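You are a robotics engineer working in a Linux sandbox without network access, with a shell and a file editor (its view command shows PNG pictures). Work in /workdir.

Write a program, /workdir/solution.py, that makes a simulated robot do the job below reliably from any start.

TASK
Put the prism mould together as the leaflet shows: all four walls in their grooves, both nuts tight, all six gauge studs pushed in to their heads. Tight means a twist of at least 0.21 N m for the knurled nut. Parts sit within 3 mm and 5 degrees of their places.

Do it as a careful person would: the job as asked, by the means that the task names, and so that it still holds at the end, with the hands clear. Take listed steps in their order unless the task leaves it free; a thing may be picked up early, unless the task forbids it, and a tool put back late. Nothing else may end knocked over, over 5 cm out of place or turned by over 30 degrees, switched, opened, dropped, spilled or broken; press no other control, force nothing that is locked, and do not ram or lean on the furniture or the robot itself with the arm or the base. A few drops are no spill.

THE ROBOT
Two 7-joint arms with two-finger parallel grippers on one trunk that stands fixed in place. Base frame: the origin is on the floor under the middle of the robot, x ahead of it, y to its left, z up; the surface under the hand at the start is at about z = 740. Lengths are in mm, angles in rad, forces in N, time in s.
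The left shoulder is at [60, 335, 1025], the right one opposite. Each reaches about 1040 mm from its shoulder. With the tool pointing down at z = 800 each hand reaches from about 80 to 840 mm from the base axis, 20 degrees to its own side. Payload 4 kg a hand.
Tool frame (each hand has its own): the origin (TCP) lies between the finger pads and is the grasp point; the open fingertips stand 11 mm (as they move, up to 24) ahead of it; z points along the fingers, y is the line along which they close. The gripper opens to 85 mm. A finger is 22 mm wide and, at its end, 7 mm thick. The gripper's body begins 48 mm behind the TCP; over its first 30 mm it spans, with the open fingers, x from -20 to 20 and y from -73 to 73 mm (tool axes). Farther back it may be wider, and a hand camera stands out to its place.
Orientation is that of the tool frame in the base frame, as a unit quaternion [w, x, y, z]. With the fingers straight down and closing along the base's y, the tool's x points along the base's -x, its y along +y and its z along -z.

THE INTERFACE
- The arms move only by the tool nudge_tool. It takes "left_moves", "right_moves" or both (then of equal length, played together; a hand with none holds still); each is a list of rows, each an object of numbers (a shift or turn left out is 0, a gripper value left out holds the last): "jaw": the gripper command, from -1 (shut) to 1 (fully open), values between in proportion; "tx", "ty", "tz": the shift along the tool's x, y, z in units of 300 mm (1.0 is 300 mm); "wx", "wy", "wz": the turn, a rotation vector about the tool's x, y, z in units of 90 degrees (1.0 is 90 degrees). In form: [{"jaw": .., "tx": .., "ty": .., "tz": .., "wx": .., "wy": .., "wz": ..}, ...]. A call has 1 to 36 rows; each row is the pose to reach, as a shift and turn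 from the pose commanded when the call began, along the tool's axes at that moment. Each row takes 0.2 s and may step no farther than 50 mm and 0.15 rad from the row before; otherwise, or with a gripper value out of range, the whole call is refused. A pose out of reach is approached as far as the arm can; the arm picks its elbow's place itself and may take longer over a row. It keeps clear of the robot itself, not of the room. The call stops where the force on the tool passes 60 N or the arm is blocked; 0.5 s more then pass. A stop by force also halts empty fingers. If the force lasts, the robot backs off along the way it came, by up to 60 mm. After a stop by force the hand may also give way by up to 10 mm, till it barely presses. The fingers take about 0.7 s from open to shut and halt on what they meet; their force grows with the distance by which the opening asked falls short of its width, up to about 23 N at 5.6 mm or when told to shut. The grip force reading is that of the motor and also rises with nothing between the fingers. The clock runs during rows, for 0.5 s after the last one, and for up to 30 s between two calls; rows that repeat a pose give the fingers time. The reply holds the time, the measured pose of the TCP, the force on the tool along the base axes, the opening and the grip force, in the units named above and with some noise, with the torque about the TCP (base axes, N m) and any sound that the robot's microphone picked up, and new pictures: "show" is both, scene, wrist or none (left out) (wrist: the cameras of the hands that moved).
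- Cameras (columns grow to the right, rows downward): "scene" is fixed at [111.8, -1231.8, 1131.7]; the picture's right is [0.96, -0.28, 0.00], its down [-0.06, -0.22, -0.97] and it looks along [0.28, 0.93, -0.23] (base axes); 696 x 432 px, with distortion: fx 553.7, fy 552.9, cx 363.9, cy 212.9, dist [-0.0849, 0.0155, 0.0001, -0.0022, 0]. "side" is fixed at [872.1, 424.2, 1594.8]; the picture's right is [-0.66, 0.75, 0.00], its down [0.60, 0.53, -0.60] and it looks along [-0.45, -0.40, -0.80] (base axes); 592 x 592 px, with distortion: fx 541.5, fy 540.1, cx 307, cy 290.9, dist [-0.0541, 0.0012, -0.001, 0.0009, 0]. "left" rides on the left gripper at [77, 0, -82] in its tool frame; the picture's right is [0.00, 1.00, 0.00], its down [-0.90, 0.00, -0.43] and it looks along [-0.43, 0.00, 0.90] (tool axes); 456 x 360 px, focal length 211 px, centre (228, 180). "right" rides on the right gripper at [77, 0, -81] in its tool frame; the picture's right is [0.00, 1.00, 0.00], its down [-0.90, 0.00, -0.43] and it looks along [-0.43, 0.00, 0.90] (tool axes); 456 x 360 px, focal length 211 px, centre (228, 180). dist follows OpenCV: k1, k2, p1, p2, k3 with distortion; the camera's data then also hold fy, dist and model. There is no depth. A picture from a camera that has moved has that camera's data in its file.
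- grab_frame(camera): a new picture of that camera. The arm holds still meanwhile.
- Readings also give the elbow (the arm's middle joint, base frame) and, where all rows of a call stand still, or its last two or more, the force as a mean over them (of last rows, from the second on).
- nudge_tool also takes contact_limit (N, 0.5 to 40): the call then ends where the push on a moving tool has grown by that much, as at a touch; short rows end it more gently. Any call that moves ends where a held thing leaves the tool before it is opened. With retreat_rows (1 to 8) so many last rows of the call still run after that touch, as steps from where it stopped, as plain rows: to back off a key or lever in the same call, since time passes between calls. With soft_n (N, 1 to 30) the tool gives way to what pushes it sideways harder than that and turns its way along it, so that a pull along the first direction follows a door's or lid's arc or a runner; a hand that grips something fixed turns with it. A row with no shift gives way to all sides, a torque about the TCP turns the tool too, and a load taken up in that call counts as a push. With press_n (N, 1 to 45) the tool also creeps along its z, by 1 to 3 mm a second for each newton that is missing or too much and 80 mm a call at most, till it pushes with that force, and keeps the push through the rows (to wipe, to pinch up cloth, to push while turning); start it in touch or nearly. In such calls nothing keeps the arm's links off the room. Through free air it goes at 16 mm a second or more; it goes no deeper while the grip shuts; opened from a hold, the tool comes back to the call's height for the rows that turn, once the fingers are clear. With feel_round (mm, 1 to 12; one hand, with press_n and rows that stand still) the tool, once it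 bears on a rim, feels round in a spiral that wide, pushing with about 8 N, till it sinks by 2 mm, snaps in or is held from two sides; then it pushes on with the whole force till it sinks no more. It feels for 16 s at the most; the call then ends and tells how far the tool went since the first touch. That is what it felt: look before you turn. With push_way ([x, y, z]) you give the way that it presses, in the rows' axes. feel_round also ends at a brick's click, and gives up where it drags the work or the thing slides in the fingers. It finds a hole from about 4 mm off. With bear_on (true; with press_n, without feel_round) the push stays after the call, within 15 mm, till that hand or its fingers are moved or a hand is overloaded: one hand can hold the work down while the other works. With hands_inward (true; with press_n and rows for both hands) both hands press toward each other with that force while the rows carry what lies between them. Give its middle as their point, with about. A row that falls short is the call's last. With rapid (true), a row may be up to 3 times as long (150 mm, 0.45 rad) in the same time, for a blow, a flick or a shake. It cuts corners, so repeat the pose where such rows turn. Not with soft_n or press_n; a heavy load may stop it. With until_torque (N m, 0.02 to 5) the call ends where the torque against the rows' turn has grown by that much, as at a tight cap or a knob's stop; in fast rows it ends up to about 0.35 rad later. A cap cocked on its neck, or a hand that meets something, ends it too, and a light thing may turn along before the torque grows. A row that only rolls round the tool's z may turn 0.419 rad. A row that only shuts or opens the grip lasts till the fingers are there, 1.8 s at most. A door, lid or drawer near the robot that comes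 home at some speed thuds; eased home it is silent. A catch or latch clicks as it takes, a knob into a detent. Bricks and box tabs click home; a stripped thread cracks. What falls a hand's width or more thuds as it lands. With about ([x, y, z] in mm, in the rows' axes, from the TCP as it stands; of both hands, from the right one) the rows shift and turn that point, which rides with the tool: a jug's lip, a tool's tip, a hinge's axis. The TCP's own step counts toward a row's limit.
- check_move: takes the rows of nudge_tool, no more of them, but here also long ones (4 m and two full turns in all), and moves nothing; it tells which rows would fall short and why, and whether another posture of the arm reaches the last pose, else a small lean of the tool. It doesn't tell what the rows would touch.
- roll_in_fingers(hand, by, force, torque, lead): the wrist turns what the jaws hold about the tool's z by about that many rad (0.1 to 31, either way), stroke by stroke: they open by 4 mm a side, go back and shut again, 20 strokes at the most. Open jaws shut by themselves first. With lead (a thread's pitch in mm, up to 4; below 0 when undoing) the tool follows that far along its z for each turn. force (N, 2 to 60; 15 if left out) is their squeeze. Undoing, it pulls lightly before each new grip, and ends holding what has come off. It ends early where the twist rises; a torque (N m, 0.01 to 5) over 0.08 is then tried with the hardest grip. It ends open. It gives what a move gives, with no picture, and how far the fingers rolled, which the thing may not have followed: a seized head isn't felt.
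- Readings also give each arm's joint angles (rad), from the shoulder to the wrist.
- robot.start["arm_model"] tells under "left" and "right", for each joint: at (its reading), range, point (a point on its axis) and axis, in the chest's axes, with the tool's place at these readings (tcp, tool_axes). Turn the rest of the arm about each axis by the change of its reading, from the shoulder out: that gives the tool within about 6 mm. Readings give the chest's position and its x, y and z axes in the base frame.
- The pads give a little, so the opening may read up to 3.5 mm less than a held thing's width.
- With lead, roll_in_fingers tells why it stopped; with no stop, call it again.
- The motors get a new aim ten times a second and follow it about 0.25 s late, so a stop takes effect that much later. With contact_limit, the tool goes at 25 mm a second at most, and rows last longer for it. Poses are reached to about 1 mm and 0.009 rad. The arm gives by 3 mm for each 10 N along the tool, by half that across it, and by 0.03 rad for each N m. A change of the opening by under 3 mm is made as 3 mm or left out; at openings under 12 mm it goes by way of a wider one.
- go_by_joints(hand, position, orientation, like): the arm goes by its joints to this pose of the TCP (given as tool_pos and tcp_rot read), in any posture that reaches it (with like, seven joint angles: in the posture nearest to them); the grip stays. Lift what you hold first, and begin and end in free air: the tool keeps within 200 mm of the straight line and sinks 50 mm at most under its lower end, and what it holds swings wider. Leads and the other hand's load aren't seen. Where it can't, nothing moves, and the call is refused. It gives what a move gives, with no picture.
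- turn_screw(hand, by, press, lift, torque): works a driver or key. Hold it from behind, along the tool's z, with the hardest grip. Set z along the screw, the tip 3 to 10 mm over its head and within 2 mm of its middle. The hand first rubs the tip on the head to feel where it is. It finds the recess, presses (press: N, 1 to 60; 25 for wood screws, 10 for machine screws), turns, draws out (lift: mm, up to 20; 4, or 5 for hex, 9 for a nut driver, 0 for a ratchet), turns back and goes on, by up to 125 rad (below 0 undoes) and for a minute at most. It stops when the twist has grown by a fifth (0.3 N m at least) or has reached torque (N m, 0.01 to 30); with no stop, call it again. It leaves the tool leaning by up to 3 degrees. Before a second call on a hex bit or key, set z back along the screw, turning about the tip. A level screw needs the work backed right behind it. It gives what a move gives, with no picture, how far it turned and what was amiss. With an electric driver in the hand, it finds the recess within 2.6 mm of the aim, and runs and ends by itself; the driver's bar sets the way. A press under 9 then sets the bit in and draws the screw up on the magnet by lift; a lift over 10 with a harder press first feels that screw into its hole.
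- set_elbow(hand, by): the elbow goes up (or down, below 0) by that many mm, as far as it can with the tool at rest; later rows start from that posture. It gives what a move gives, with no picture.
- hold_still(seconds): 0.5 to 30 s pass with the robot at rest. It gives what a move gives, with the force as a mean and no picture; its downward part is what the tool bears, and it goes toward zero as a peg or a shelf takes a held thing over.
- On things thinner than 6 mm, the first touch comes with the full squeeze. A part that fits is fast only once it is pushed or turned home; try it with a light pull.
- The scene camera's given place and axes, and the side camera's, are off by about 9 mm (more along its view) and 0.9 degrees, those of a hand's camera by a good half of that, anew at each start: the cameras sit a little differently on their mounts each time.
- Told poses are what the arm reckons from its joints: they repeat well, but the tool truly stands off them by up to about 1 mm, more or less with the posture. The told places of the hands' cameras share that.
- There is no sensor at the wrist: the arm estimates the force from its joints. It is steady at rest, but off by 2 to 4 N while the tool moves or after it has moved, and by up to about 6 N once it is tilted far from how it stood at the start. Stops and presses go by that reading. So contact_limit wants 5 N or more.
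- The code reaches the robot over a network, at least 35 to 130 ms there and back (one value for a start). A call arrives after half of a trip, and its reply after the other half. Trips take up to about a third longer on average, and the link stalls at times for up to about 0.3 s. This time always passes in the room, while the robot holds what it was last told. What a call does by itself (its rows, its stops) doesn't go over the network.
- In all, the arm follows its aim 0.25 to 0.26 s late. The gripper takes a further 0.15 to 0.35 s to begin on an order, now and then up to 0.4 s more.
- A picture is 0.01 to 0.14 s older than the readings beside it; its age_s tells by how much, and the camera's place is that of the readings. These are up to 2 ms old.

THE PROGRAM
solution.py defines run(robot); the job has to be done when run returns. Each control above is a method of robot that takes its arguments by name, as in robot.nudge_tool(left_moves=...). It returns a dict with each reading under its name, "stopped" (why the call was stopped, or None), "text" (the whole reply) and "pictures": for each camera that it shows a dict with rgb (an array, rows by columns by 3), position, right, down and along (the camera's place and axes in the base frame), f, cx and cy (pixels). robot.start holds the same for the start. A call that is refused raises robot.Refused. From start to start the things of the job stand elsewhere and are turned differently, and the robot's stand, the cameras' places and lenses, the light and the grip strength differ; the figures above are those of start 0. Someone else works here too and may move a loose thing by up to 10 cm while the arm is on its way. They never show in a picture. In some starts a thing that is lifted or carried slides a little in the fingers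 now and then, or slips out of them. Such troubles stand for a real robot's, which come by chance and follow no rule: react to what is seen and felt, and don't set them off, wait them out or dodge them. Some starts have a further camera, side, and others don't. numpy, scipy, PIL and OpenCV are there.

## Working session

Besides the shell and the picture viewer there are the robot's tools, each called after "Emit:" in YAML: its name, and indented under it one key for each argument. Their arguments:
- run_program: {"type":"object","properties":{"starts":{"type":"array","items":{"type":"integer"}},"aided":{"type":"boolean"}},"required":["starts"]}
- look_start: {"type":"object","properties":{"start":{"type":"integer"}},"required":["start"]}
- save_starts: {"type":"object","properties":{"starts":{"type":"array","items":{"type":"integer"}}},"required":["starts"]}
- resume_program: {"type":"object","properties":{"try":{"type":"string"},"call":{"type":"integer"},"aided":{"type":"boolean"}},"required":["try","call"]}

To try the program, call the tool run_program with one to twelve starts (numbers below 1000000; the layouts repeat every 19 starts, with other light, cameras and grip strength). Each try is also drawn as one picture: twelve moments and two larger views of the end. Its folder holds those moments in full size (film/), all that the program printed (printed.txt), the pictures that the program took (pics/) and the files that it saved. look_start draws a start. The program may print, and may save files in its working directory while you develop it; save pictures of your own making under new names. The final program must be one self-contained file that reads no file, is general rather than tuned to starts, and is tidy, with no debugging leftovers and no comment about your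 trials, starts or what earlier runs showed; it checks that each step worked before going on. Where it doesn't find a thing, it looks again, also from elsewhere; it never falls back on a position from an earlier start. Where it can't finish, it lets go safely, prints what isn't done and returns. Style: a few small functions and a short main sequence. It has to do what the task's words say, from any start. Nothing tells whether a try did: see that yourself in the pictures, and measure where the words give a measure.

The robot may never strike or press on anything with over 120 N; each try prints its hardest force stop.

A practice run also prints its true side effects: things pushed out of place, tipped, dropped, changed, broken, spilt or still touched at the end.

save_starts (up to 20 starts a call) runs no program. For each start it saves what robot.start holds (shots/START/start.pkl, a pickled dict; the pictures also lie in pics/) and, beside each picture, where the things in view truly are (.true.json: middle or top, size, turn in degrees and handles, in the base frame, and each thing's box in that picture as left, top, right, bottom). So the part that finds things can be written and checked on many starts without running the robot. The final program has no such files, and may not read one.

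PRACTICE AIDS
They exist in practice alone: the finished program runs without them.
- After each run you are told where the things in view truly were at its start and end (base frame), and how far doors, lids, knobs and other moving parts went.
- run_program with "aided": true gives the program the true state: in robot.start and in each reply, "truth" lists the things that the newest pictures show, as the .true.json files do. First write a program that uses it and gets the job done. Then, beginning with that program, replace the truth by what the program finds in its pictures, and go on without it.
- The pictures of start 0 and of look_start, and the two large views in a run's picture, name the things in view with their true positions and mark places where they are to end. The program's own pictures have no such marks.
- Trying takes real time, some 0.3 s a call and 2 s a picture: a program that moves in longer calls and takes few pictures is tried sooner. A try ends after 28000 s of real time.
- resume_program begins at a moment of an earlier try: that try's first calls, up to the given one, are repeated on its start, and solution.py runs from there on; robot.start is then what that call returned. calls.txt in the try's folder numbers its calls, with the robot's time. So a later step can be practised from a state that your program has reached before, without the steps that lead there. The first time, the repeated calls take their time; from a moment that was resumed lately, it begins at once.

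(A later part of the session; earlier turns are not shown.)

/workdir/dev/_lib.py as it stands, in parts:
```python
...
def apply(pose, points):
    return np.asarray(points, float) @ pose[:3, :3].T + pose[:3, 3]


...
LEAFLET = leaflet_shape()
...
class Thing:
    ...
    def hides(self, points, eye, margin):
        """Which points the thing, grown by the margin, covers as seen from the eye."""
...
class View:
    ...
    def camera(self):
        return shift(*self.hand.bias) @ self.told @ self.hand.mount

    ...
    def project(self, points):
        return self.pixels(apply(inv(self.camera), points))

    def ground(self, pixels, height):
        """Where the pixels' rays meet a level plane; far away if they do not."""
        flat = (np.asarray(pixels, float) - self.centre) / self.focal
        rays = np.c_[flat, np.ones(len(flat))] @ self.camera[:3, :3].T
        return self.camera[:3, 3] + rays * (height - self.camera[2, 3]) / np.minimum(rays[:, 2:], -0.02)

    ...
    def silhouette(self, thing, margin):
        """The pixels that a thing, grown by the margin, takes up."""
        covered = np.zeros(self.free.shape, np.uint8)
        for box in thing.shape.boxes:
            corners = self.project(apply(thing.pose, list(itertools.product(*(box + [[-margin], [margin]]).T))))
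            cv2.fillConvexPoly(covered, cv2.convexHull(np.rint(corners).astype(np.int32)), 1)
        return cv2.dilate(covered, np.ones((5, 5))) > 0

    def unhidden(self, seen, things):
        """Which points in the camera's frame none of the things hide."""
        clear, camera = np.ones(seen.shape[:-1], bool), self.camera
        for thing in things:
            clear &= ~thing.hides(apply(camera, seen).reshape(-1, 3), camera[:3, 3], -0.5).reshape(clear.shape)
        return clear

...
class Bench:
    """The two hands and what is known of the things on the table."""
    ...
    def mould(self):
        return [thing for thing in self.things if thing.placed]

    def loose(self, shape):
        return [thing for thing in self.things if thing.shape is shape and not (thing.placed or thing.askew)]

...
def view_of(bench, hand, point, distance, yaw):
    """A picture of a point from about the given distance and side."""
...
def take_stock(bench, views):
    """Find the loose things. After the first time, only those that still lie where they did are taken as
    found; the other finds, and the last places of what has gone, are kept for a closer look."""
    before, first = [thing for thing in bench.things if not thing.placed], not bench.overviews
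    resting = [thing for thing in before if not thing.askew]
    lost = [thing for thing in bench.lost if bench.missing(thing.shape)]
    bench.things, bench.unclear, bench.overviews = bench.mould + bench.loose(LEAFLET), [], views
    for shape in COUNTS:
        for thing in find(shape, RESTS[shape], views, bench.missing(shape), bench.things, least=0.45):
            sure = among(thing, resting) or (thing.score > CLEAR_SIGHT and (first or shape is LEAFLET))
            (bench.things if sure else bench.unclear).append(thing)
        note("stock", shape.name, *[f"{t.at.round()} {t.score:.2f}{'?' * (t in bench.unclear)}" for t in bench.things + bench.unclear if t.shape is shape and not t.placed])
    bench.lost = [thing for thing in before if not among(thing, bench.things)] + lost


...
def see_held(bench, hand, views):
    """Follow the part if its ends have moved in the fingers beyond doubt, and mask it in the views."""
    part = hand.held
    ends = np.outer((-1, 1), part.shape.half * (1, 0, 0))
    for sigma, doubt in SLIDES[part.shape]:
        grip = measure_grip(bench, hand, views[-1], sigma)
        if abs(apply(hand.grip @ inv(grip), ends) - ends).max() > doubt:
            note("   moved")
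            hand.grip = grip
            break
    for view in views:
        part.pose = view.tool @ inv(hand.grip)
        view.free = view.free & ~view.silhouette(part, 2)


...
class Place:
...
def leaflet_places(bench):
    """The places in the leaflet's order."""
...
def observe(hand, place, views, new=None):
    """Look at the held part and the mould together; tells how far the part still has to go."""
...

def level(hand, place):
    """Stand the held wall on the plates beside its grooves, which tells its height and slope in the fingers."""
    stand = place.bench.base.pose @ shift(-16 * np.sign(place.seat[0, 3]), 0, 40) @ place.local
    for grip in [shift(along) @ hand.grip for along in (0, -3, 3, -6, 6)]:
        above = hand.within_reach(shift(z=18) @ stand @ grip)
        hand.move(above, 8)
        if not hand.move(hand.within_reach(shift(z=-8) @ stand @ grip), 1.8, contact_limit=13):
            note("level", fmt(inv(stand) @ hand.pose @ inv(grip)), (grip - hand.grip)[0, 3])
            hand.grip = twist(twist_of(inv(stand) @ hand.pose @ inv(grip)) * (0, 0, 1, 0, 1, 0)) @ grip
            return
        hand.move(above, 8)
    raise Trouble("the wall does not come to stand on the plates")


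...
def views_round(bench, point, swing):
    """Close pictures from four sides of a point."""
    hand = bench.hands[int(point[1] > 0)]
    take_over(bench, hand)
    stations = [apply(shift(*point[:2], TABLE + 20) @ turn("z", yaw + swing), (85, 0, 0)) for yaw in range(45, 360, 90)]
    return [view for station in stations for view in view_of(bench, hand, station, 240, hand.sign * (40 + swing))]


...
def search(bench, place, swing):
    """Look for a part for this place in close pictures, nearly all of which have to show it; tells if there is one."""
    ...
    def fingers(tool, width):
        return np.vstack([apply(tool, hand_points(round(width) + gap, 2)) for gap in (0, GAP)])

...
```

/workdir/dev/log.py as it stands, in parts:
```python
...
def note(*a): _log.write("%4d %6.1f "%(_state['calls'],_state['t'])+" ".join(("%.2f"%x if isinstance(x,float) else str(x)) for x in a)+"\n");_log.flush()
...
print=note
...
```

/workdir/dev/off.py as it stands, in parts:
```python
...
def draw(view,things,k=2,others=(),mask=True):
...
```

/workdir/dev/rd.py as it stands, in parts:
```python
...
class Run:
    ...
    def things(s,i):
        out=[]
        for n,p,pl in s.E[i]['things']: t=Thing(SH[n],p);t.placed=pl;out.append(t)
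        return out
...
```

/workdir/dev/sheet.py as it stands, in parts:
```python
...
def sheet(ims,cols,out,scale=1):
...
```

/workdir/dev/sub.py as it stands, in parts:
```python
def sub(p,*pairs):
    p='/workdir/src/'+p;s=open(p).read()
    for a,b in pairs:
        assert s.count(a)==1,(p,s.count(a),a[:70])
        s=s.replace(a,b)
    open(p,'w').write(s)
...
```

```bash
cd /workdir/dev; cp -r ../src /tmp/src_v7; cat > e_tmp.py <<'E'
from sub import *
sub('c_vision.py',('''        covered = np.zeros(self.free.shape, np.uint8)
        for box in thing.shape.boxes:
            corners = self.project(apply(thing.pose, list(itertools.product(*(box + [[-margin], [margin]]).T))))
            cv2.fillConvexPoly(covered, cv2.convexHull(np.rint(corners).astype(np.int32)), 1)
        return cv2.dilate(covered, np.ones((5, 5))) > 0
''','''        far = self.camera[:3, 3] + 2000 * self.rays(np.argwhere(np.ones_like(self.free))[:, ::-1])
        covered = thing.hides(far, self.camera[:3, 3], margin).reshape(self.free.shape)
        return cv2.dilate(np.uint8(covered), np.ones((5, 5))) > 0

    def ignore(self, things):
        for thing in things:
            self.free = self.free & ~self.silhouette(thing, 2)
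        return self
'''),('''    def ground(self, pixels, height):
        """Where the pixels' rays meet a level plane; far away if they do not."""
        flat = (np.asarray(pixels, float) - self.centre) / self.focal
        rays = np.c_[flat, np.ones(len(flat))] @ self.camera[:3, :3].T
''','''    def rays(self, pixels):
        return np.c_[(pixels - self.centre) / self.focal, np.ones(len(pixels))] @ self.camera[:3, :3].T

    def ground(self, pixels, height):
        """Where the pixels' rays meet a level plane; far away if they do not."""
        rays = self.rays(pixels)
'''),('''        """Which points in the camera's frame none of the things hide."""''','''        """Which points in the camera's frame are neither on one of the things nor behind it."""'''),
('camera[:3, 3], -0.5).reshape','camera[:3, 3], 1).reshape'))
sub('f_handle.py',('''        view.free = view.free & ~view.silhouette(part, 2)
''','''        view.ignore([part])
'''))
sub('h_recover.py',('''    """Close pictures from four sides of a point."""''','''    """Close pictures from four sides of a point, without the leaflet, whose drawings look like parts."""'''),
('''    return [view for station in stations for view in view_of(bench, hand, station, 240, hand.sign * (40 + swing))]
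''','''    return [view.ignore(bench.loose(LEAFLET))
            for station in stations for view in view_of(bench, hand, station, 240, hand.sign * (40 + swing))]
'''))
sub('e_bench.py',('''        note("stock", shape.name''','''        for view in views if shape is LEAFLET else ():
            view.ignore(bench.loose(LEAFLET))
        note("stock", shape.name'''))
sub('g_assemble.py',('''        level(hand, place)
        observe(hand, place, views)
''','''        felt = level(hand, place)
        observe(hand, place, views)
        hand.grip = felt
'''),('''    """Stand the held wall on the plates beside its grooves, which tells its height and slope in the fingers."""''',
'''    """Stand the held wall on the plates beside its grooves; gives its height and slope in the fingers as a grip."""'''),
('''(0, 0, 1, 0, 1, 0)) @ grip
            return
''','''(0, 0, 1, 0, 1, 0)) @ grip
            return hand.grip
'''))
E
python3 e_tmp.py; cat > w1.py <<'E'
from rd import *
import _lib
_lib.note=lambda *a:print('    ',*a)
R=Run('025_start213')
for i in range(2,18): R.view(i)
for i0 in (214,218,222):
    b=Bench.__new__(Bench);b.hands=[R.H['right'],R.H['left']];b.things=R.things(i0);b.lost=[];b.unclear=[]
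    t0=time.time();V=[R.view(i).ignore(b.loose(LEAFLET)) for i in range(i0,i0+4)];print(i0,time.time()-t0)
    _lib.views_round=lambda *a:V;_lib.suspects=lambda *a:[b.base]
    print(search(b,leaflet_places(b)[4],0),time.time()-t0)
t0=time.time();V[0].silhouette(b.mould[1],2);print(time.time()-t0)
sheet([draw(v,[],1) for v in V],4,'/workdir/view/a.png')
E
python3 w1.py
```

```text
214 0.2421553134918213
     fallen? wall 0.8243350541416354 4 [470.68  95.71 744.98] [-0.   -1.   -0.07] False
True 10.367738723754883
218 0.1901991367340088
     fallen? wall 0.8359812379307773 2 [ 294.93 -257.16  755.25] [ 0.02 -0.85 -0.53] False
     fallen? wall 0.7779646795393582 4 [583.18 -59.91 797.95] [-0.    0.91  0.4 ] False
True 7.131750822067261
222 0.1637260913848877
     fallen? wall 0.6659416347320276 1 [ 297.77 -116.8   758.1 ] [-0.    0.79 -0.61] False
     fallen? wall 0.6529927103419213 1 [470.58  90.34 762.85] [ 0.06 -0.53 -0.85] False
     fallen? wall 0.0 0 [583.4  -54.31 787.71] [ 0.    1.   -0.02] False
     fallen? wall 0.0 0 [533.41 -55.27 787.62] [-0.   -1.   -0.02] False
False 6.987840414047241
0.7435588836669922
```

```bash
cd /workdir; wc -l src/*.py; cat build.sh
```

```text
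  101 src/a_frames.py
  180 src/b_shapes.py
  239 src/c_vision.py
  147 src/c_w_find.py
  173 src/d_hand.py
  244 src/e_bench.py
  213 src/f_handle.py
  286 src/g_assemble.py
  221 src/h_recover.py
 1804 total
#!/bin/bash
cd /workdir
if [ $# = 0 ]; then cat src/[a-z]_*.py | grep -v '^ *note(' > solution.py; else cat src/[a-z]_*.py > solution.py; fi
for f in "$@"; do printf '\n\n' >> solution.py; cat dev/$f.py >> solution.py; done
python3 -m py_compile solution.py
```

```bash
cd /workdir; cat src/a_frames.py src/b_shapes.py src/c_vision.py
```

```text
"""Assembles the prism mould in the leaflet's order: end plates, nuts, walls, gauge studs.

Every part is found in the hand cameras' pictures by fitting its edges. Poses are 4x4
matrices in mm. Long parts lie along their own x axis and are gripped across their y axis.
"""
import itertools
from collections import namedtuple
from contextlib import suppress
from functools import cached_property, lru_cache, partial

import cv2
import numpy as np
from numpy.linalg import inv, norm
from scipy.ndimage import gaussian_filter1d
from scipy.spatial import cKDTree
from scipy.spatial.transform import Rotation

TABLE = 740.0
DEG = np.pi / 180


class Trouble(Exception):
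    """A step did not work out."""


# ---------------------------------------------------------------- frames

def frame(rotation=np.eye(3), position=(0, 0, 0)):
    pose = np.eye(4)
    pose[:3, :3], pose[:3, 3] = rotation, position
    return pose


def shift(x=0.0, y=0.0, z=0.0):
    return frame(position=(x, y, z))


def turn(axis, degrees):
    c, s = np.cos(degrees * DEG), np.sin(degrees * DEG)
    i, j = {"x": (1, 2), "y": (2, 0), "z": (0, 1)}[axis]
    pose = np.eye(4)
    pose[i, i], pose[i, j], pose[j, i], pose[j, j] = c, -s, s, c
    return pose


def twist(v):
    """The pose given by a shift (mm) and a rotation vector (rad)."""
    return frame(Rotation.from_rotvec(v[3:]).as_matrix(), v[:3])


def twist_of(pose):
    return np.r_[pose[:3, 3], Rotation.from_matrix(pose[:3, :3]).as_rotvec()]


def apart(a, b):
    """Distance (mm) and angle (degrees) between two poses."""
    v = twist_of(inv(a) @ b)
    return norm(v[:3]), norm(v[3:]) / DEG


def nearest(poses, target):
    """The pose that is turned most nearly as the target is."""
    return min(poses, key=lambda pose: apart(pose, target)[1])


def heading(position, direction):
    """The frame whose x axis points along a direction and whose y axis is level."""
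    x, y, z = direction
    return shift(*position) @ turn("z", np.arctan2(y, x) / DEG) @ turn("y", -np.arctan2(z, np.hypot(x, y)) / DEG)


def upright(pose):
    """The level frame at a pose, with its x axis turned as that of the pose."""
    return heading(pose[:3, 3], pose[:3, 0] * (1, 1, 0))


def apply(pose, points):
    return np.asarray(points, float) @ pose[:3, :3].T + pose[:3, 3]


def unit(v):
    return v / (norm(v, axis=-1, keepdims=True) + 1e-12)


def dot(a, b):
    return (a * b).sum(-1)


def cheapest(options):
    """The option whose first item, its cost, is least."""
    return min(options, key=lambda option: option[0], default=(np.inf,))


def spread(mm, degrees):
    """Standard deviations of a pose along and about its own axes."""
    return np.r_[np.array(mm, float), np.array(degrees, float) * DEG] + 1e-6


DOWN = turn("y", 180)


# ---------------------------------------------------------------- shapes

def circle(radius, corners=24):
    angles = np.arange(corners) * 2 * np.pi / corners
    return radius * np.c_[np.cos(angles), np.sin(angles)]


def rectangle(x, y):
    return np.array([(-x, -y), (x, -y), (x, y), (-x, y)], float)


def edge(a, b, face1, face2, inner, spacing):
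    """Samples of an edge: point, direction, the two faces' normals, weight off the outline."""
    count = max(1 if norm(b - a) < 9 else 6, int(norm(b - a) / spacing))
    return [np.r_[a + (b - a) * (k + 0.5) / count, unit(b - a), face1, face2, inner]
            for k in range(count)]


def prism(outline, low, high, axis=2, inner=1.0, ends=(0, 1), spacing=3.0):
    """Edge samples of a counter-clockwise outline drawn out along an axis."""
    def lift(uv, w):
        return np.roll(np.r_[uv, w], axis + 1)

    along = unit(np.roll(outline, -1, 0) - outline)
    out = np.c_[along[:, 1], -along[:, 0]]
    samples = []
    for i, a in enumerate(outline):
        b = outline[(i + 1) % len(outline)]
        for end in ends:
            w = (low, high)[end]
            samples += edge(lift(a, w), lift(b, w), lift(out[i], 0), lift((0, 0), 2 * end - 1),
                            inner, spacing)
        if out[i - 1] @ along[i] < 0:
            sharp = out[i - 1] @ out[i] < 0.9
            samples += edge(lift(a, low), lift(a, high), lift(out[i - 1], 0), lift(out[i], 0),
                            inner * sharp, spacing)
    return samples


def hole(centre, normal, radius):
    normal = np.array(normal, float)
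    u, v = np.roll(abs(normal), 1), np.roll(abs(normal), 2)
    return [np.r_[centre + radius * (c * u + s * v), c * v - s * u, normal, normal, 1.0]
            for c, s in circle(1, 10)]


class Shape:
    """A kind of thing: its colour, the axis that tells how it faces, edge samples and boxes for its bulk."""

    def __init__(self, name, colour, facing, samples, boxes, bevel=0.0):
        self.name, self.colour, self.facing, self.bevel = name, colour, facing, bevel
        self.samples = np.array(samples)
        self.points, self.boxes = self.samples[:, :3], np.array(boxes, float)
        low, high = self.boxes[0]
        self.half = -low
        grid = np.array(list(itertools.product(np.linspace(0.08, 0.92, 7), (0.3, 0.7), (0.3, 0.7))))
        self.inside = low + grid * (high - low)
        self.top = np.c_[self.inside[::2, :2], np.full(len(grid) // 2, high[2])]


GROOVES = (-75, -25, 25, 75)
GAUGE_HOLES = (-50, 0, 50)
BASE_THICKNESS = 14.0


def base_shape():
    samples = prism(rectangle(110, 105), -BASE_THICKNESS, 0, inner=0, spacing=4)
    boxes = [((-110, -105, -BASE_THICKNESS), (110, 105, 0))]
    for x, y in itertools.product((-92, 92), (-88, 88)):
        height = 55 if x * y < 0 else 20
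        boxes.append(((x - 3, y - 3, 0), (x + 3, y + 3, height)))
    return Shape("base", "dark", 2, samples, boxes, bevel=1.8)


def plate_shape():
    notches = [(x + dx, y) for x in GROOVES[::-1]
               for dx, y in ((5.4, 8), (5.4, 3.7), (-5.4, 3.7), (-5.4, 8))]
    outline = np.array([(-102, -8), (102, -8), (102, 8)] + notches + [(-102, 8)])
    samples = prism(outline, -20, 20)
    for sign in (-1, 1):
        for x in (-92, 92):
            samples += hole((x, 0, 20 * sign), (0, 0, sign), 3.3)
        for x in GAUGE_HOLES:
            samples += hole((x, 8 * sign, 0), (0, sign, 0), 3.2)
    cuts = [-102] + [x + dx for x in GROOVES for dx in (-5.4, 5.4)] + [102]
    lands = [((a, 0, -20), (b, 8, 20)) for a, b in zip(cuts[::2], cuts[1::2])]
    return Shape("end plate", "blue", 1, samples, [((-102, -8, -20), (102, 3.7, 20))] + lands, bevel=0.4)


def leaflet_shape():
    up = np.array([0, 0, 1.0])
    rules = [((x, -141, 0), (x, 115, 0)) for x in (-101, 0, 101)] + [((-202, y, 0), (202, y, 0)) for y in (-13, 115)]
    printed = [sample for a, b in np.array(rules, float) for sample in edge(a, b, up, up, 1.0, 10)]
    return Shape("leaflet", "paper", 1, prism(rectangle(210, 148.5), -2, 0, ends=(1,), spacing=10) + printed,
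                 [((-210, -148.5, -2), (210, 148.5, 0))])


BASE = base_shape()
PLATE = plate_shape()
WALL = Shape("wall", "steel", 1, prism(rectangle(83.2, 4.8), -20, 20), [((-84, -5, -20), (84, 5, 20))], bevel=0.6)
STUD = Shape("gauge stud", "brass", 0,
             prism(circle(8.08, 6), -10, 10, axis=0, spacing=2)
             + prism(circle(3, 16), 10, 33, axis=0, ends=(), spacing=2),
             [((-10, -6, -6), (10, 6, 6)), ((10, -2, -2), (35, 2, 2))])
NUT = Shape("nut", "brass", 2,
            prism(circle(13.8, 32), -5, 5) + prism(circle(8.4, 20), -9.7, -5, ends=(0,))
            + hole((0, 0, 5), (0, 0, 1), 3.2) + hole((0, 0, -9.7), (0, 0, -1), 3.2),
            [((-9.7, -9.7, -5), (9.7, 9.7, 5)), ((-13, -4.5, -5), (13, 4.5, 5)),
             ((-4.5, -13, -5), (4.5, 13, 5)), ((-6, -6, -9.7), (6, 6, -5))])
LEAFLET = leaflet_shape()
BARS = (PLATE, WALL)


class Thing:
    """One thing on the table: is it on the mould, does it lie in no usual way, how clearly was it seen?"""

    def __init__(self, shape, pose):
        self.shape, self.pose = shape, pose
        self.placed, self.askew, self.score = False, False, 0.0

    @property
    def at(self):
        return self.pose[:3, 3]

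    @property
    def lowest(self):
        points = apply(self.pose, self.shape.points)
        return points[points[:, 2].argmin()]

    def distance(self, points):
        """How far each point is from the thing's bulk; below zero inside it."""
        local = apply(inv(self.pose), points)[:, None]
        out = np.maximum(self.shape.boxes[:, 0] - local, local - self.shape.boxes[:, 1])
        return (norm(np.maximum(out, 0), axis=2) + np.minimum(out.max(2), 0)).min(1)

    def hides(self, points, eye, margin):
        """Which points the thing, grown by the margin, covers as seen from the eye."""
        local = apply(inv(self.pose), points)[:, None]
        ray = apply(inv(self.pose), eye) - local + 1e-9
        a = (self.shape.boxes[:, 0] - margin - local) / ray
        b = (self.shape.boxes[:, 1] + margin - local) / ray
        enter, leave = np.minimum(a, b).max(2), np.maximum(a, b).min(2)
        return ((enter < leave) & (leave > 0) & (enter < 1)).any(1)


def fingertip(opening):
    """How far the fingertips stand ahead of the TCP."""
    return np.sqrt(57.15 ** 2 - (opening / 2 - 5) ** 2) - 32.5


def hand_pieces(opening):
    """The hand as tapered blocks, each between two levels of (x range, y range, z); fingers first."""
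    tip, h = fingertip(opening), opening / 2
    finger = [(11, h, h + 7, tip), (11, h, h + 8, tip - 6), (11, h, h + 14, tip - 8), (11, h, h + 14, tip - 37)]
    inner_link = [(19.5, h, h + 12, tip - 40), (19.5, 5, 22, -70)]
    outer_link = [(9, h, h + 14, tip - 35), (10, h + 5, h + 33, tip - 50), (9, 15, 73, -62), (9, 15, 68, -90)]
    pieces = [[((-x, x), (side * a, side * b), z) for x, a, b, z in pair]
              for side in (-1, 1) for link in (finger, inner_link, outer_link) for pair in zip(link, link[1:])]
    pieces.append([((-20, 20), (-20, 20), -52), ((-20, 20), (-42, 42), -85)])
    for xs, y, near, far in (((-57, 40), 38, -85, -125), ((60, 100), 16, -82, -120),
                             ((-40, 80), 50, -130, -180), ((-48, 48), 48, -180, -340)):
        pieces.append([(xs, (-y, y), near), (xs, (-y, y), far)])
    return [np.array([[[(x, y, z) for y in ys] for x in xs] for xs, ys, z in piece]) for piece in pieces]


def block_points(corners, spacing):
    """Points spread through a block given by its 2 x 2 x 2 corners."""
    for axis in range(3):
        a, b = np.take(corners, 0, axis), np.take(corners, 1, axis)
        steps = np.linspace(0, 1, 2 + int(norm(b - a, axis=-1).max() / spacing))
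        corners = np.stack([a + (b - a) * s for s in steps], axis)
    return corners.reshape(-1, 3)


@lru_cache
def hand_points(opening, spacing=7):
    return np.vstack([block_points(piece, spacing * (1 if piece[..., 2].min() > -45 else 4))
                      for piece in hand_pieces(opening)])


# ---------------------------------------------------------------- seeing

CAMERA_MOUNT = shift(76.8, 0, -81.5) @ turn("y", -25.47) @ turn("z", 90)
ORIENTATIONS, RIVAL_EDGES = 12, 3


class View:
    """One picture of a hand's camera."""

    def __init__(self, hand, picture):
        self.hand, self.focal = hand, picture["f"]
        self.centre = np.array([picture["cx"], picture["cy"]]) - 0.5
        axes = Rotation.from_matrix(np.c_[picture["right"], picture["down"], picture["along"]])
        self.told = frame(axes.as_matrix(), picture["position"]) @ inv(CAMERA_MOUNT)
        self.rgb = np.asarray(picture["rgb"], np.float32)
        self.free = self.beside_hand(hand.opening)

    @property
    def tool(self):
        return shift(*self.hand.bias) @ self.told @ inv(self.hand.tool_offset)

    @property
    def camera(self):
        return shift(*self.hand.bias) @ self.told @ self.hand.mount

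    def pixels(self, seen):
        """Pixels of points given in the camera's frame."""
        return seen[..., :2] / np.maximum(seen[..., 2:], 5) * self.focal + self.centre

    def project(self, points):
        return self.pixels(apply(inv(self.camera), points))

    def rays(self, pixels):
        return np.c_[(pixels - self.centre) / self.focal, np.ones(len(pixels))] @ self.camera[:3, :3].T

    def ground(self, pixels, height):
        """Where the pixels' rays meet a level plane; far away if they do not."""
        rays = self.rays(pixels)
        return self.camera[:3, 3] + rays * (height - self.camera[2, 3]) / np.minimum(rays[:, 2:], -0.02)

    def index(self, pixels):
        """Row and column of pixels; those outside the picture fall on its border, which is not free."""
        whole = np.clip(np.rint(pixels), 0, np.array(self.rgb.shape[1::-1]) - 1).astype(int)
        return whole[..., 1], whole[..., 0]

    def beside_hand(self, opening):
        covered = np.zeros(self.rgb.shape[:2], np.uint8)
        for piece in hand_pieces(opening + 1)[:-4]:
            corners = self.pixels(apply(inv(self.camera) @ self.tool, piece.reshape(-1, 3)))
            cv2.fillConvexPoly(covered, cv2.convexHull(np.rint(corners).astype(np.int32)), 1)
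        covered[[0, -1]] = covered[:, [0, -1]] = 1
        return cv2.dilate(covered, np.ones((7, 7) if self.hand.calibrated else (17, 17))) == 0

    def silhouette(self, thing, margin):
        """The pixels that a thing, grown by the margin, takes up."""
        far = self.camera[:3, 3] + 2000 * self.rays(np.argwhere(np.ones_like(self.free))[:, ::-1])
        covered = thing.hides(far, self.camera[:3, 3], margin).reshape(self.free.shape)
        return cv2.dilate(np.uint8(covered), np.ones((5, 5))) > 0

    def ignore(self, things):
        for thing in things:
            self.free = self.free & ~self.silhouette(thing, 2)
        return self

    def unhidden(self, seen, things):
        """Which points in the camera's frame are neither on one of the things nor behind it."""
        clear, camera = np.ones(seen.shape[:-1], bool), self.camera
        for thing in things:
            clear &= ~thing.hides(apply(camera, seen).reshape(-1, 3), camera[:3, 3], 1).reshape(clear.shape)
        return clear

    @cached_property
    def table_colours(self):
        grid = np.mgrid[380:740:10, -600:600:10, TABLE:TABLE + 1].reshape(3, -1).T
        where = self.index(self.project(grid))
        colours = self.rgb[where][self.free[where]]
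        return 1 + (colours if len(colours) > 100 else self.rgb[self.free])

    @cached_property
    def balanced(self):
        """The picture scaled so that the table top is 1 in each colour."""
        first = self.hand.first_view.table_colours
        tint = np.median(first / first.mean(1, keepdims=True), 0)
        return (self.rgb + 1) / np.float32(tint * np.percentile(self.table_colours.mean(1), 75))

    @cached_property
    def channels(self):
        """Lightness and stretched colour differences, which tell steel from a shadow."""
        return self.balanced @ np.float32([(100, 500, -100), (100, 0, 200), (100, -500, -100)])

    @cached_property
    def colours(self):
        rgb = cv2.GaussianBlur(self.balanced, (0, 0), 0.8)
        (red, green, blue), light = np.log(rgb).transpose(2, 0, 1), rgb.mean(2)
        warmth, yellow = red - blue, 3 * green - 2 * red - blue > -0.05
        return {"blue": warmth < -0.2, "brass": (warmth > 0.3) & yellow, "steel": (warmth > 0.018) & (warmth < 0.27),
                "dark": (abs(warmth - 0.05) < 0.2) & (light < 0.68), "paper": (warmth > 0.03) & (light > 0.6),
                "table": (abs(warmth) < 0.05) & (light > 0.65)}

    @cached_property
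    def edges(self):
        """For each direction of an edge's normal, how clearly such an edge runs near each pixel."""
        smooth = cv2.GaussianBlur(self.channels, (0, 0), 0.9)
        dy, dx = np.gradient(smooth, axis=(0, 1))
        xx, xy, yy = dot(dx, dx), dot(dx, dy), dot(dy, dy)
        angles = np.arange(ORIENTATIONS) * np.pi / ORIENTATIONS
        slopes = [np.sqrt(abs(c * c * xx + 2 * c * s * xy + s * s * yy))
                  for c, s in zip(np.cos(angles).tolist(), np.sin(angles).tolist())]
        maps = []
        for k, slope in enumerate(slopes):
            ridge = slope - np.maximum(1.3 * slopes[k - ORIENTATIONS // 2], cv2.GaussianBlur(slope, (0, 0), 2.5))
            maps.append(cv2.dilate(np.clip(ridge / 4 * 255, 0, 255).astype(np.uint8), np.ones((2, 2))))
        return np.array(maps)

    @cached_property
    def segments(self):
        images = self.channels[..., 0] * 0.7, cv2.GaussianBlur(self.channels[..., 1], (0, 0), 0.8) + 128
        found = [cv2.createLineSegmentDetector(quant=1.2).detect(np.uint8(image.clip(0, 255)))[0] for image in images]
        lines = np.vstack([np.zeros((0, 2, 2))] + [part.reshape(-1, 2, 2) for part in found if part is not None])
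        return lines[self.free[self.index(lines.mean(1))] & (norm(lines[:, 0] - lines[:, 1], axis=1) > 14)]

    def edge_at(self, seen, along):
        """How clearly an edge runs along a direction at points in the camera's frame, and whether they are in view."""
        tangent = along[..., :2] * seen[..., 2:] - seen[..., :2] * along[..., 2:]
        direction = np.rint(np.arctan2(tangent[..., 0], -tangent[..., 1]) / np.pi * ORIENTATIONS).astype(int)
        where = self.index(self.pixels(seen))
        return self.edges[(direction % ORIENTATIONS, *where)] / np.float32(255), self.free[where]

    def blobs(self, colour):
        """The middles of the patches of this colour that are about as large as a small part."""
        _, _, stats, centres = cv2.connectedComponentsWithStats(np.uint8(self.colours[colour] & self.free))
        places = self.ground(centres, TABLE + 8)
        area = stats[:, cv2.CC_STAT_AREA] * (norm(places - self.camera[:3, 3], axis=1) / self.focal) ** 2
        return centres[(area > 120) & (area < 2500) & on_table(places)]

    def find_edges(self, pixels, normals, reach):
        """How far along each normal the clearest few edges of the picture lie, and how strong they are."""
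        steps = np.arange(-reach - 2, reach + 2.1, 0.25)
        lines = pixels[:, None] + steps[:, None] * normals[:, None]
        along = normals[:, None, ::-1] * (-1, 1)
        profile = sum(cv2.remap(self.channels, (lines + k * along).astype(np.float32), None, cv2.INTER_CUBIC,
                                borderMode=cv2.BORDER_REPLICATE) for k in (-1, 0, 1))
        slope = norm(gaussian_filter1d(profile, 2.4, axis=1, order=1), axis=2) * 4 / 3
        before, peak, after = slope[:, :-2], slope[:, 1:-1], slope[:, 2:]
        strength = peak * (peak > before) * (peak >= after)
        offset = steps[1:-1] + 0.125 * (before - after) / np.minimum(before - 2 * peak + after, -1e-6)
        best = np.arange(len(pixels))[:, None], np.argsort(-strength, axis=1)[:, :RIVAL_EDGES]
        return offset[best].clip(-99, 99), strength[best]


def visible_edges(thing, view, others):
    """The thing's edge samples that the view shows: points, outward normals in the picture,
    weights, and whether they lie on the outline."""
    samples, eye = thing.shape.samples, view.camera[:3, 3]
    point, along, face1, face2 = (samples[:, k:k + 3] for k in (0, 3, 6, 9))
    ray = unit(apply(inv(thing.pose), eye) - point)
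    outline = (dot(ray, face1) > 0) != (dot(ray, face2) > 0)
    weight = np.where(outline, 1, 0.7 * samples[:, 12] * (dot(ray, face1) > 0))
    out = unit(np.cross(along, ray))
    out *= np.where(dot(out, face1 + face2) < 0, -1, 1)[:, None]
    point = point - out * (thing.shape.bevel * outline * np.maximum(dot(out, face1 + face2) - 1, 0))[:, None]
    points = apply(thing.pose, point)
    pixels = view.project(points)
    tangent = unit(view.project(apply(thing.pose, point + 0.1 * along)) - pixels)
    normals = tangent[:, ::-1] * (-1, 1)
    normals *= np.sign(dot(normals, view.project(apply(thing.pose, point + 0.1 * out)) - pixels))[:, None]
    keep = (weight > 0) & view.free[view.index(pixels)] & (abs(dot(along, ray)) < 0.97)
    keep[keep] = ~thing.hides(points[keep], eye, -0.25 - thing.shape.bevel)
    for other in others:
        if other is not thing:
            keep[keep] = ~other.hides(points[keep], eye, 0.0)
    points, pixels, normals, weight, outline = (a[keep] for a in (points, pixels, normals, weight, outline))
    gaps = pixels[:, None] - pixels
    across, sideways = abs(dot(gaps, normals[:, None])), norm(gaps, axis=2)
    crowded = ((across > 0.5) & (across < 3) & (sideways < 3 * across) & (abs(normals @ normals.T) > 0.95)).any(1)
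    return points, normals, weight * np.where(crowded, 0.3 * outline, 1), outline


def measure_edges(things, view, others, reach):
    """For the things' edge samples in a view: how far off the picture's edges lie, how clear they are,
    the samples' weights, points and normals, and whether they lie on the outline."""
    points, normals, weight, outline = map(np.concatenate, zip(
        *(visible_edges(thing, view, [*things, *others]) for thing in things)))
    offset = strength = np.zeros((0, RIVAL_EDGES))
    if len(points):
        offset, strength = view.find_edges(view.project(points), normals, reach)
    return offset, np.clip((strength - 3) / 9, 0, 1) * np.sqrt((strength + 1) / (strength[:, :1] + 1)), \
        weight, points, normals, outline


def edge_slopes(body, view, points, normals, outline):
    """How the edges move in the picture with the body's pose, the camera's mount and the glow round outlines."""
    to_camera, local = inv(view.camera) @ body, apply(inv(body), points)
    seen = apply(to_camera, local)
    slope = np.c_[normals, -dot(normals, seen[:, :2]) / seen[:, 2]] * view.focal / seen[:, 2:]
    turned = slope @ to_camera[:3, :3]
    return np.c_[turned, np.cross(local, turned), -slope, -np.cross(seen, slope), outline]


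def best_step(slopes, offset, clarity, weight, state, reach):
    """The step that brings most samples onto edges, tried from several beginnings, and the share found.
    Steps and state are in units of the expected spread."""
    unity = np.eye(len(state))
    scatter = np.linalg.cholesky(inv(unity + slopes.T @ slopes / (len(slopes) + 1) * (3 / reach) ** 2))
    steps = np.random.default_rng(0).normal(size=(int(6 * reach) if reach > 2 else 1, len(state))) @ scatter.T
    steps[0] = 0
    for width in np.geomspace(0.6 + 0.3 * reach, 0.4 + 0.08 * reach, 7):
        error = offset - (steps @ slopes.T)[..., None]
        nearness = 1 / (1 + (error / width) ** 2)
        merit = clarity * nearness
        trust = weight[:, None] * merit * nearness * (merit == merit.max(2, keepdims=True)) / 0.7 ** 2
        steps += np.linalg.solve((slopes.T * trust.sum(2)[:, None]) @ slopes + unity,
                                 (dot(trust, error) @ slopes - state - steps)[..., None])[..., 0]
    best = np.argmax(merit.max(2) @ weight - dot(state + steps, state + steps))
    found = (np.minimum(2 * clarity, 1) * (abs(error[best]) < 0.9)).max(1)
    return steps[best], found @ weight / (weight.sum() + 8)


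def fit(things, views, sigma, about=None, others=(), reaches=(4, 2, 1.3), mount_sigma=None):
    """Move the things, as one body, till their edges fall on those in the pictures.

    sigma says how far they may be off along and about the axes of the frame `about`. With
    mount_sigma the camera's mount is fitted too. Returns the share of the edges that were found.
    """
    hand = views[0].hand
    about = upright(things[0].pose) if about is None else about
    local, mount = [inv(about) @ thing.pose for thing in things], hand.mount
    prior = np.r_[sigma, np.zeros(6) if mount_sigma is None else mount_sigma, 0.25]
    state, body = np.zeros(13), about
    for reach in reaches:
        measured = [measure_edges(things, view, others, reach) for view in views]
        slopes = np.vstack([edge_slopes(body, view, *m[3:]) for view, m in zip(views, measured)]) * prior
        offset, clarity, weight = (np.concatenate([m[k] for m in measured]) for k in range(3))
        step, share = best_step(slopes, offset - slopes[:, 12:] * state[12], clarity, weight, state, reach)
        state += step
        body, hand.mount = about @ twist(state[:6] * prior[:6]), mount @ twist(state[6:12] * prior[6:12])
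        for thing, pose in zip(things, local):
            thing.pose = body @ pose
    return share
```

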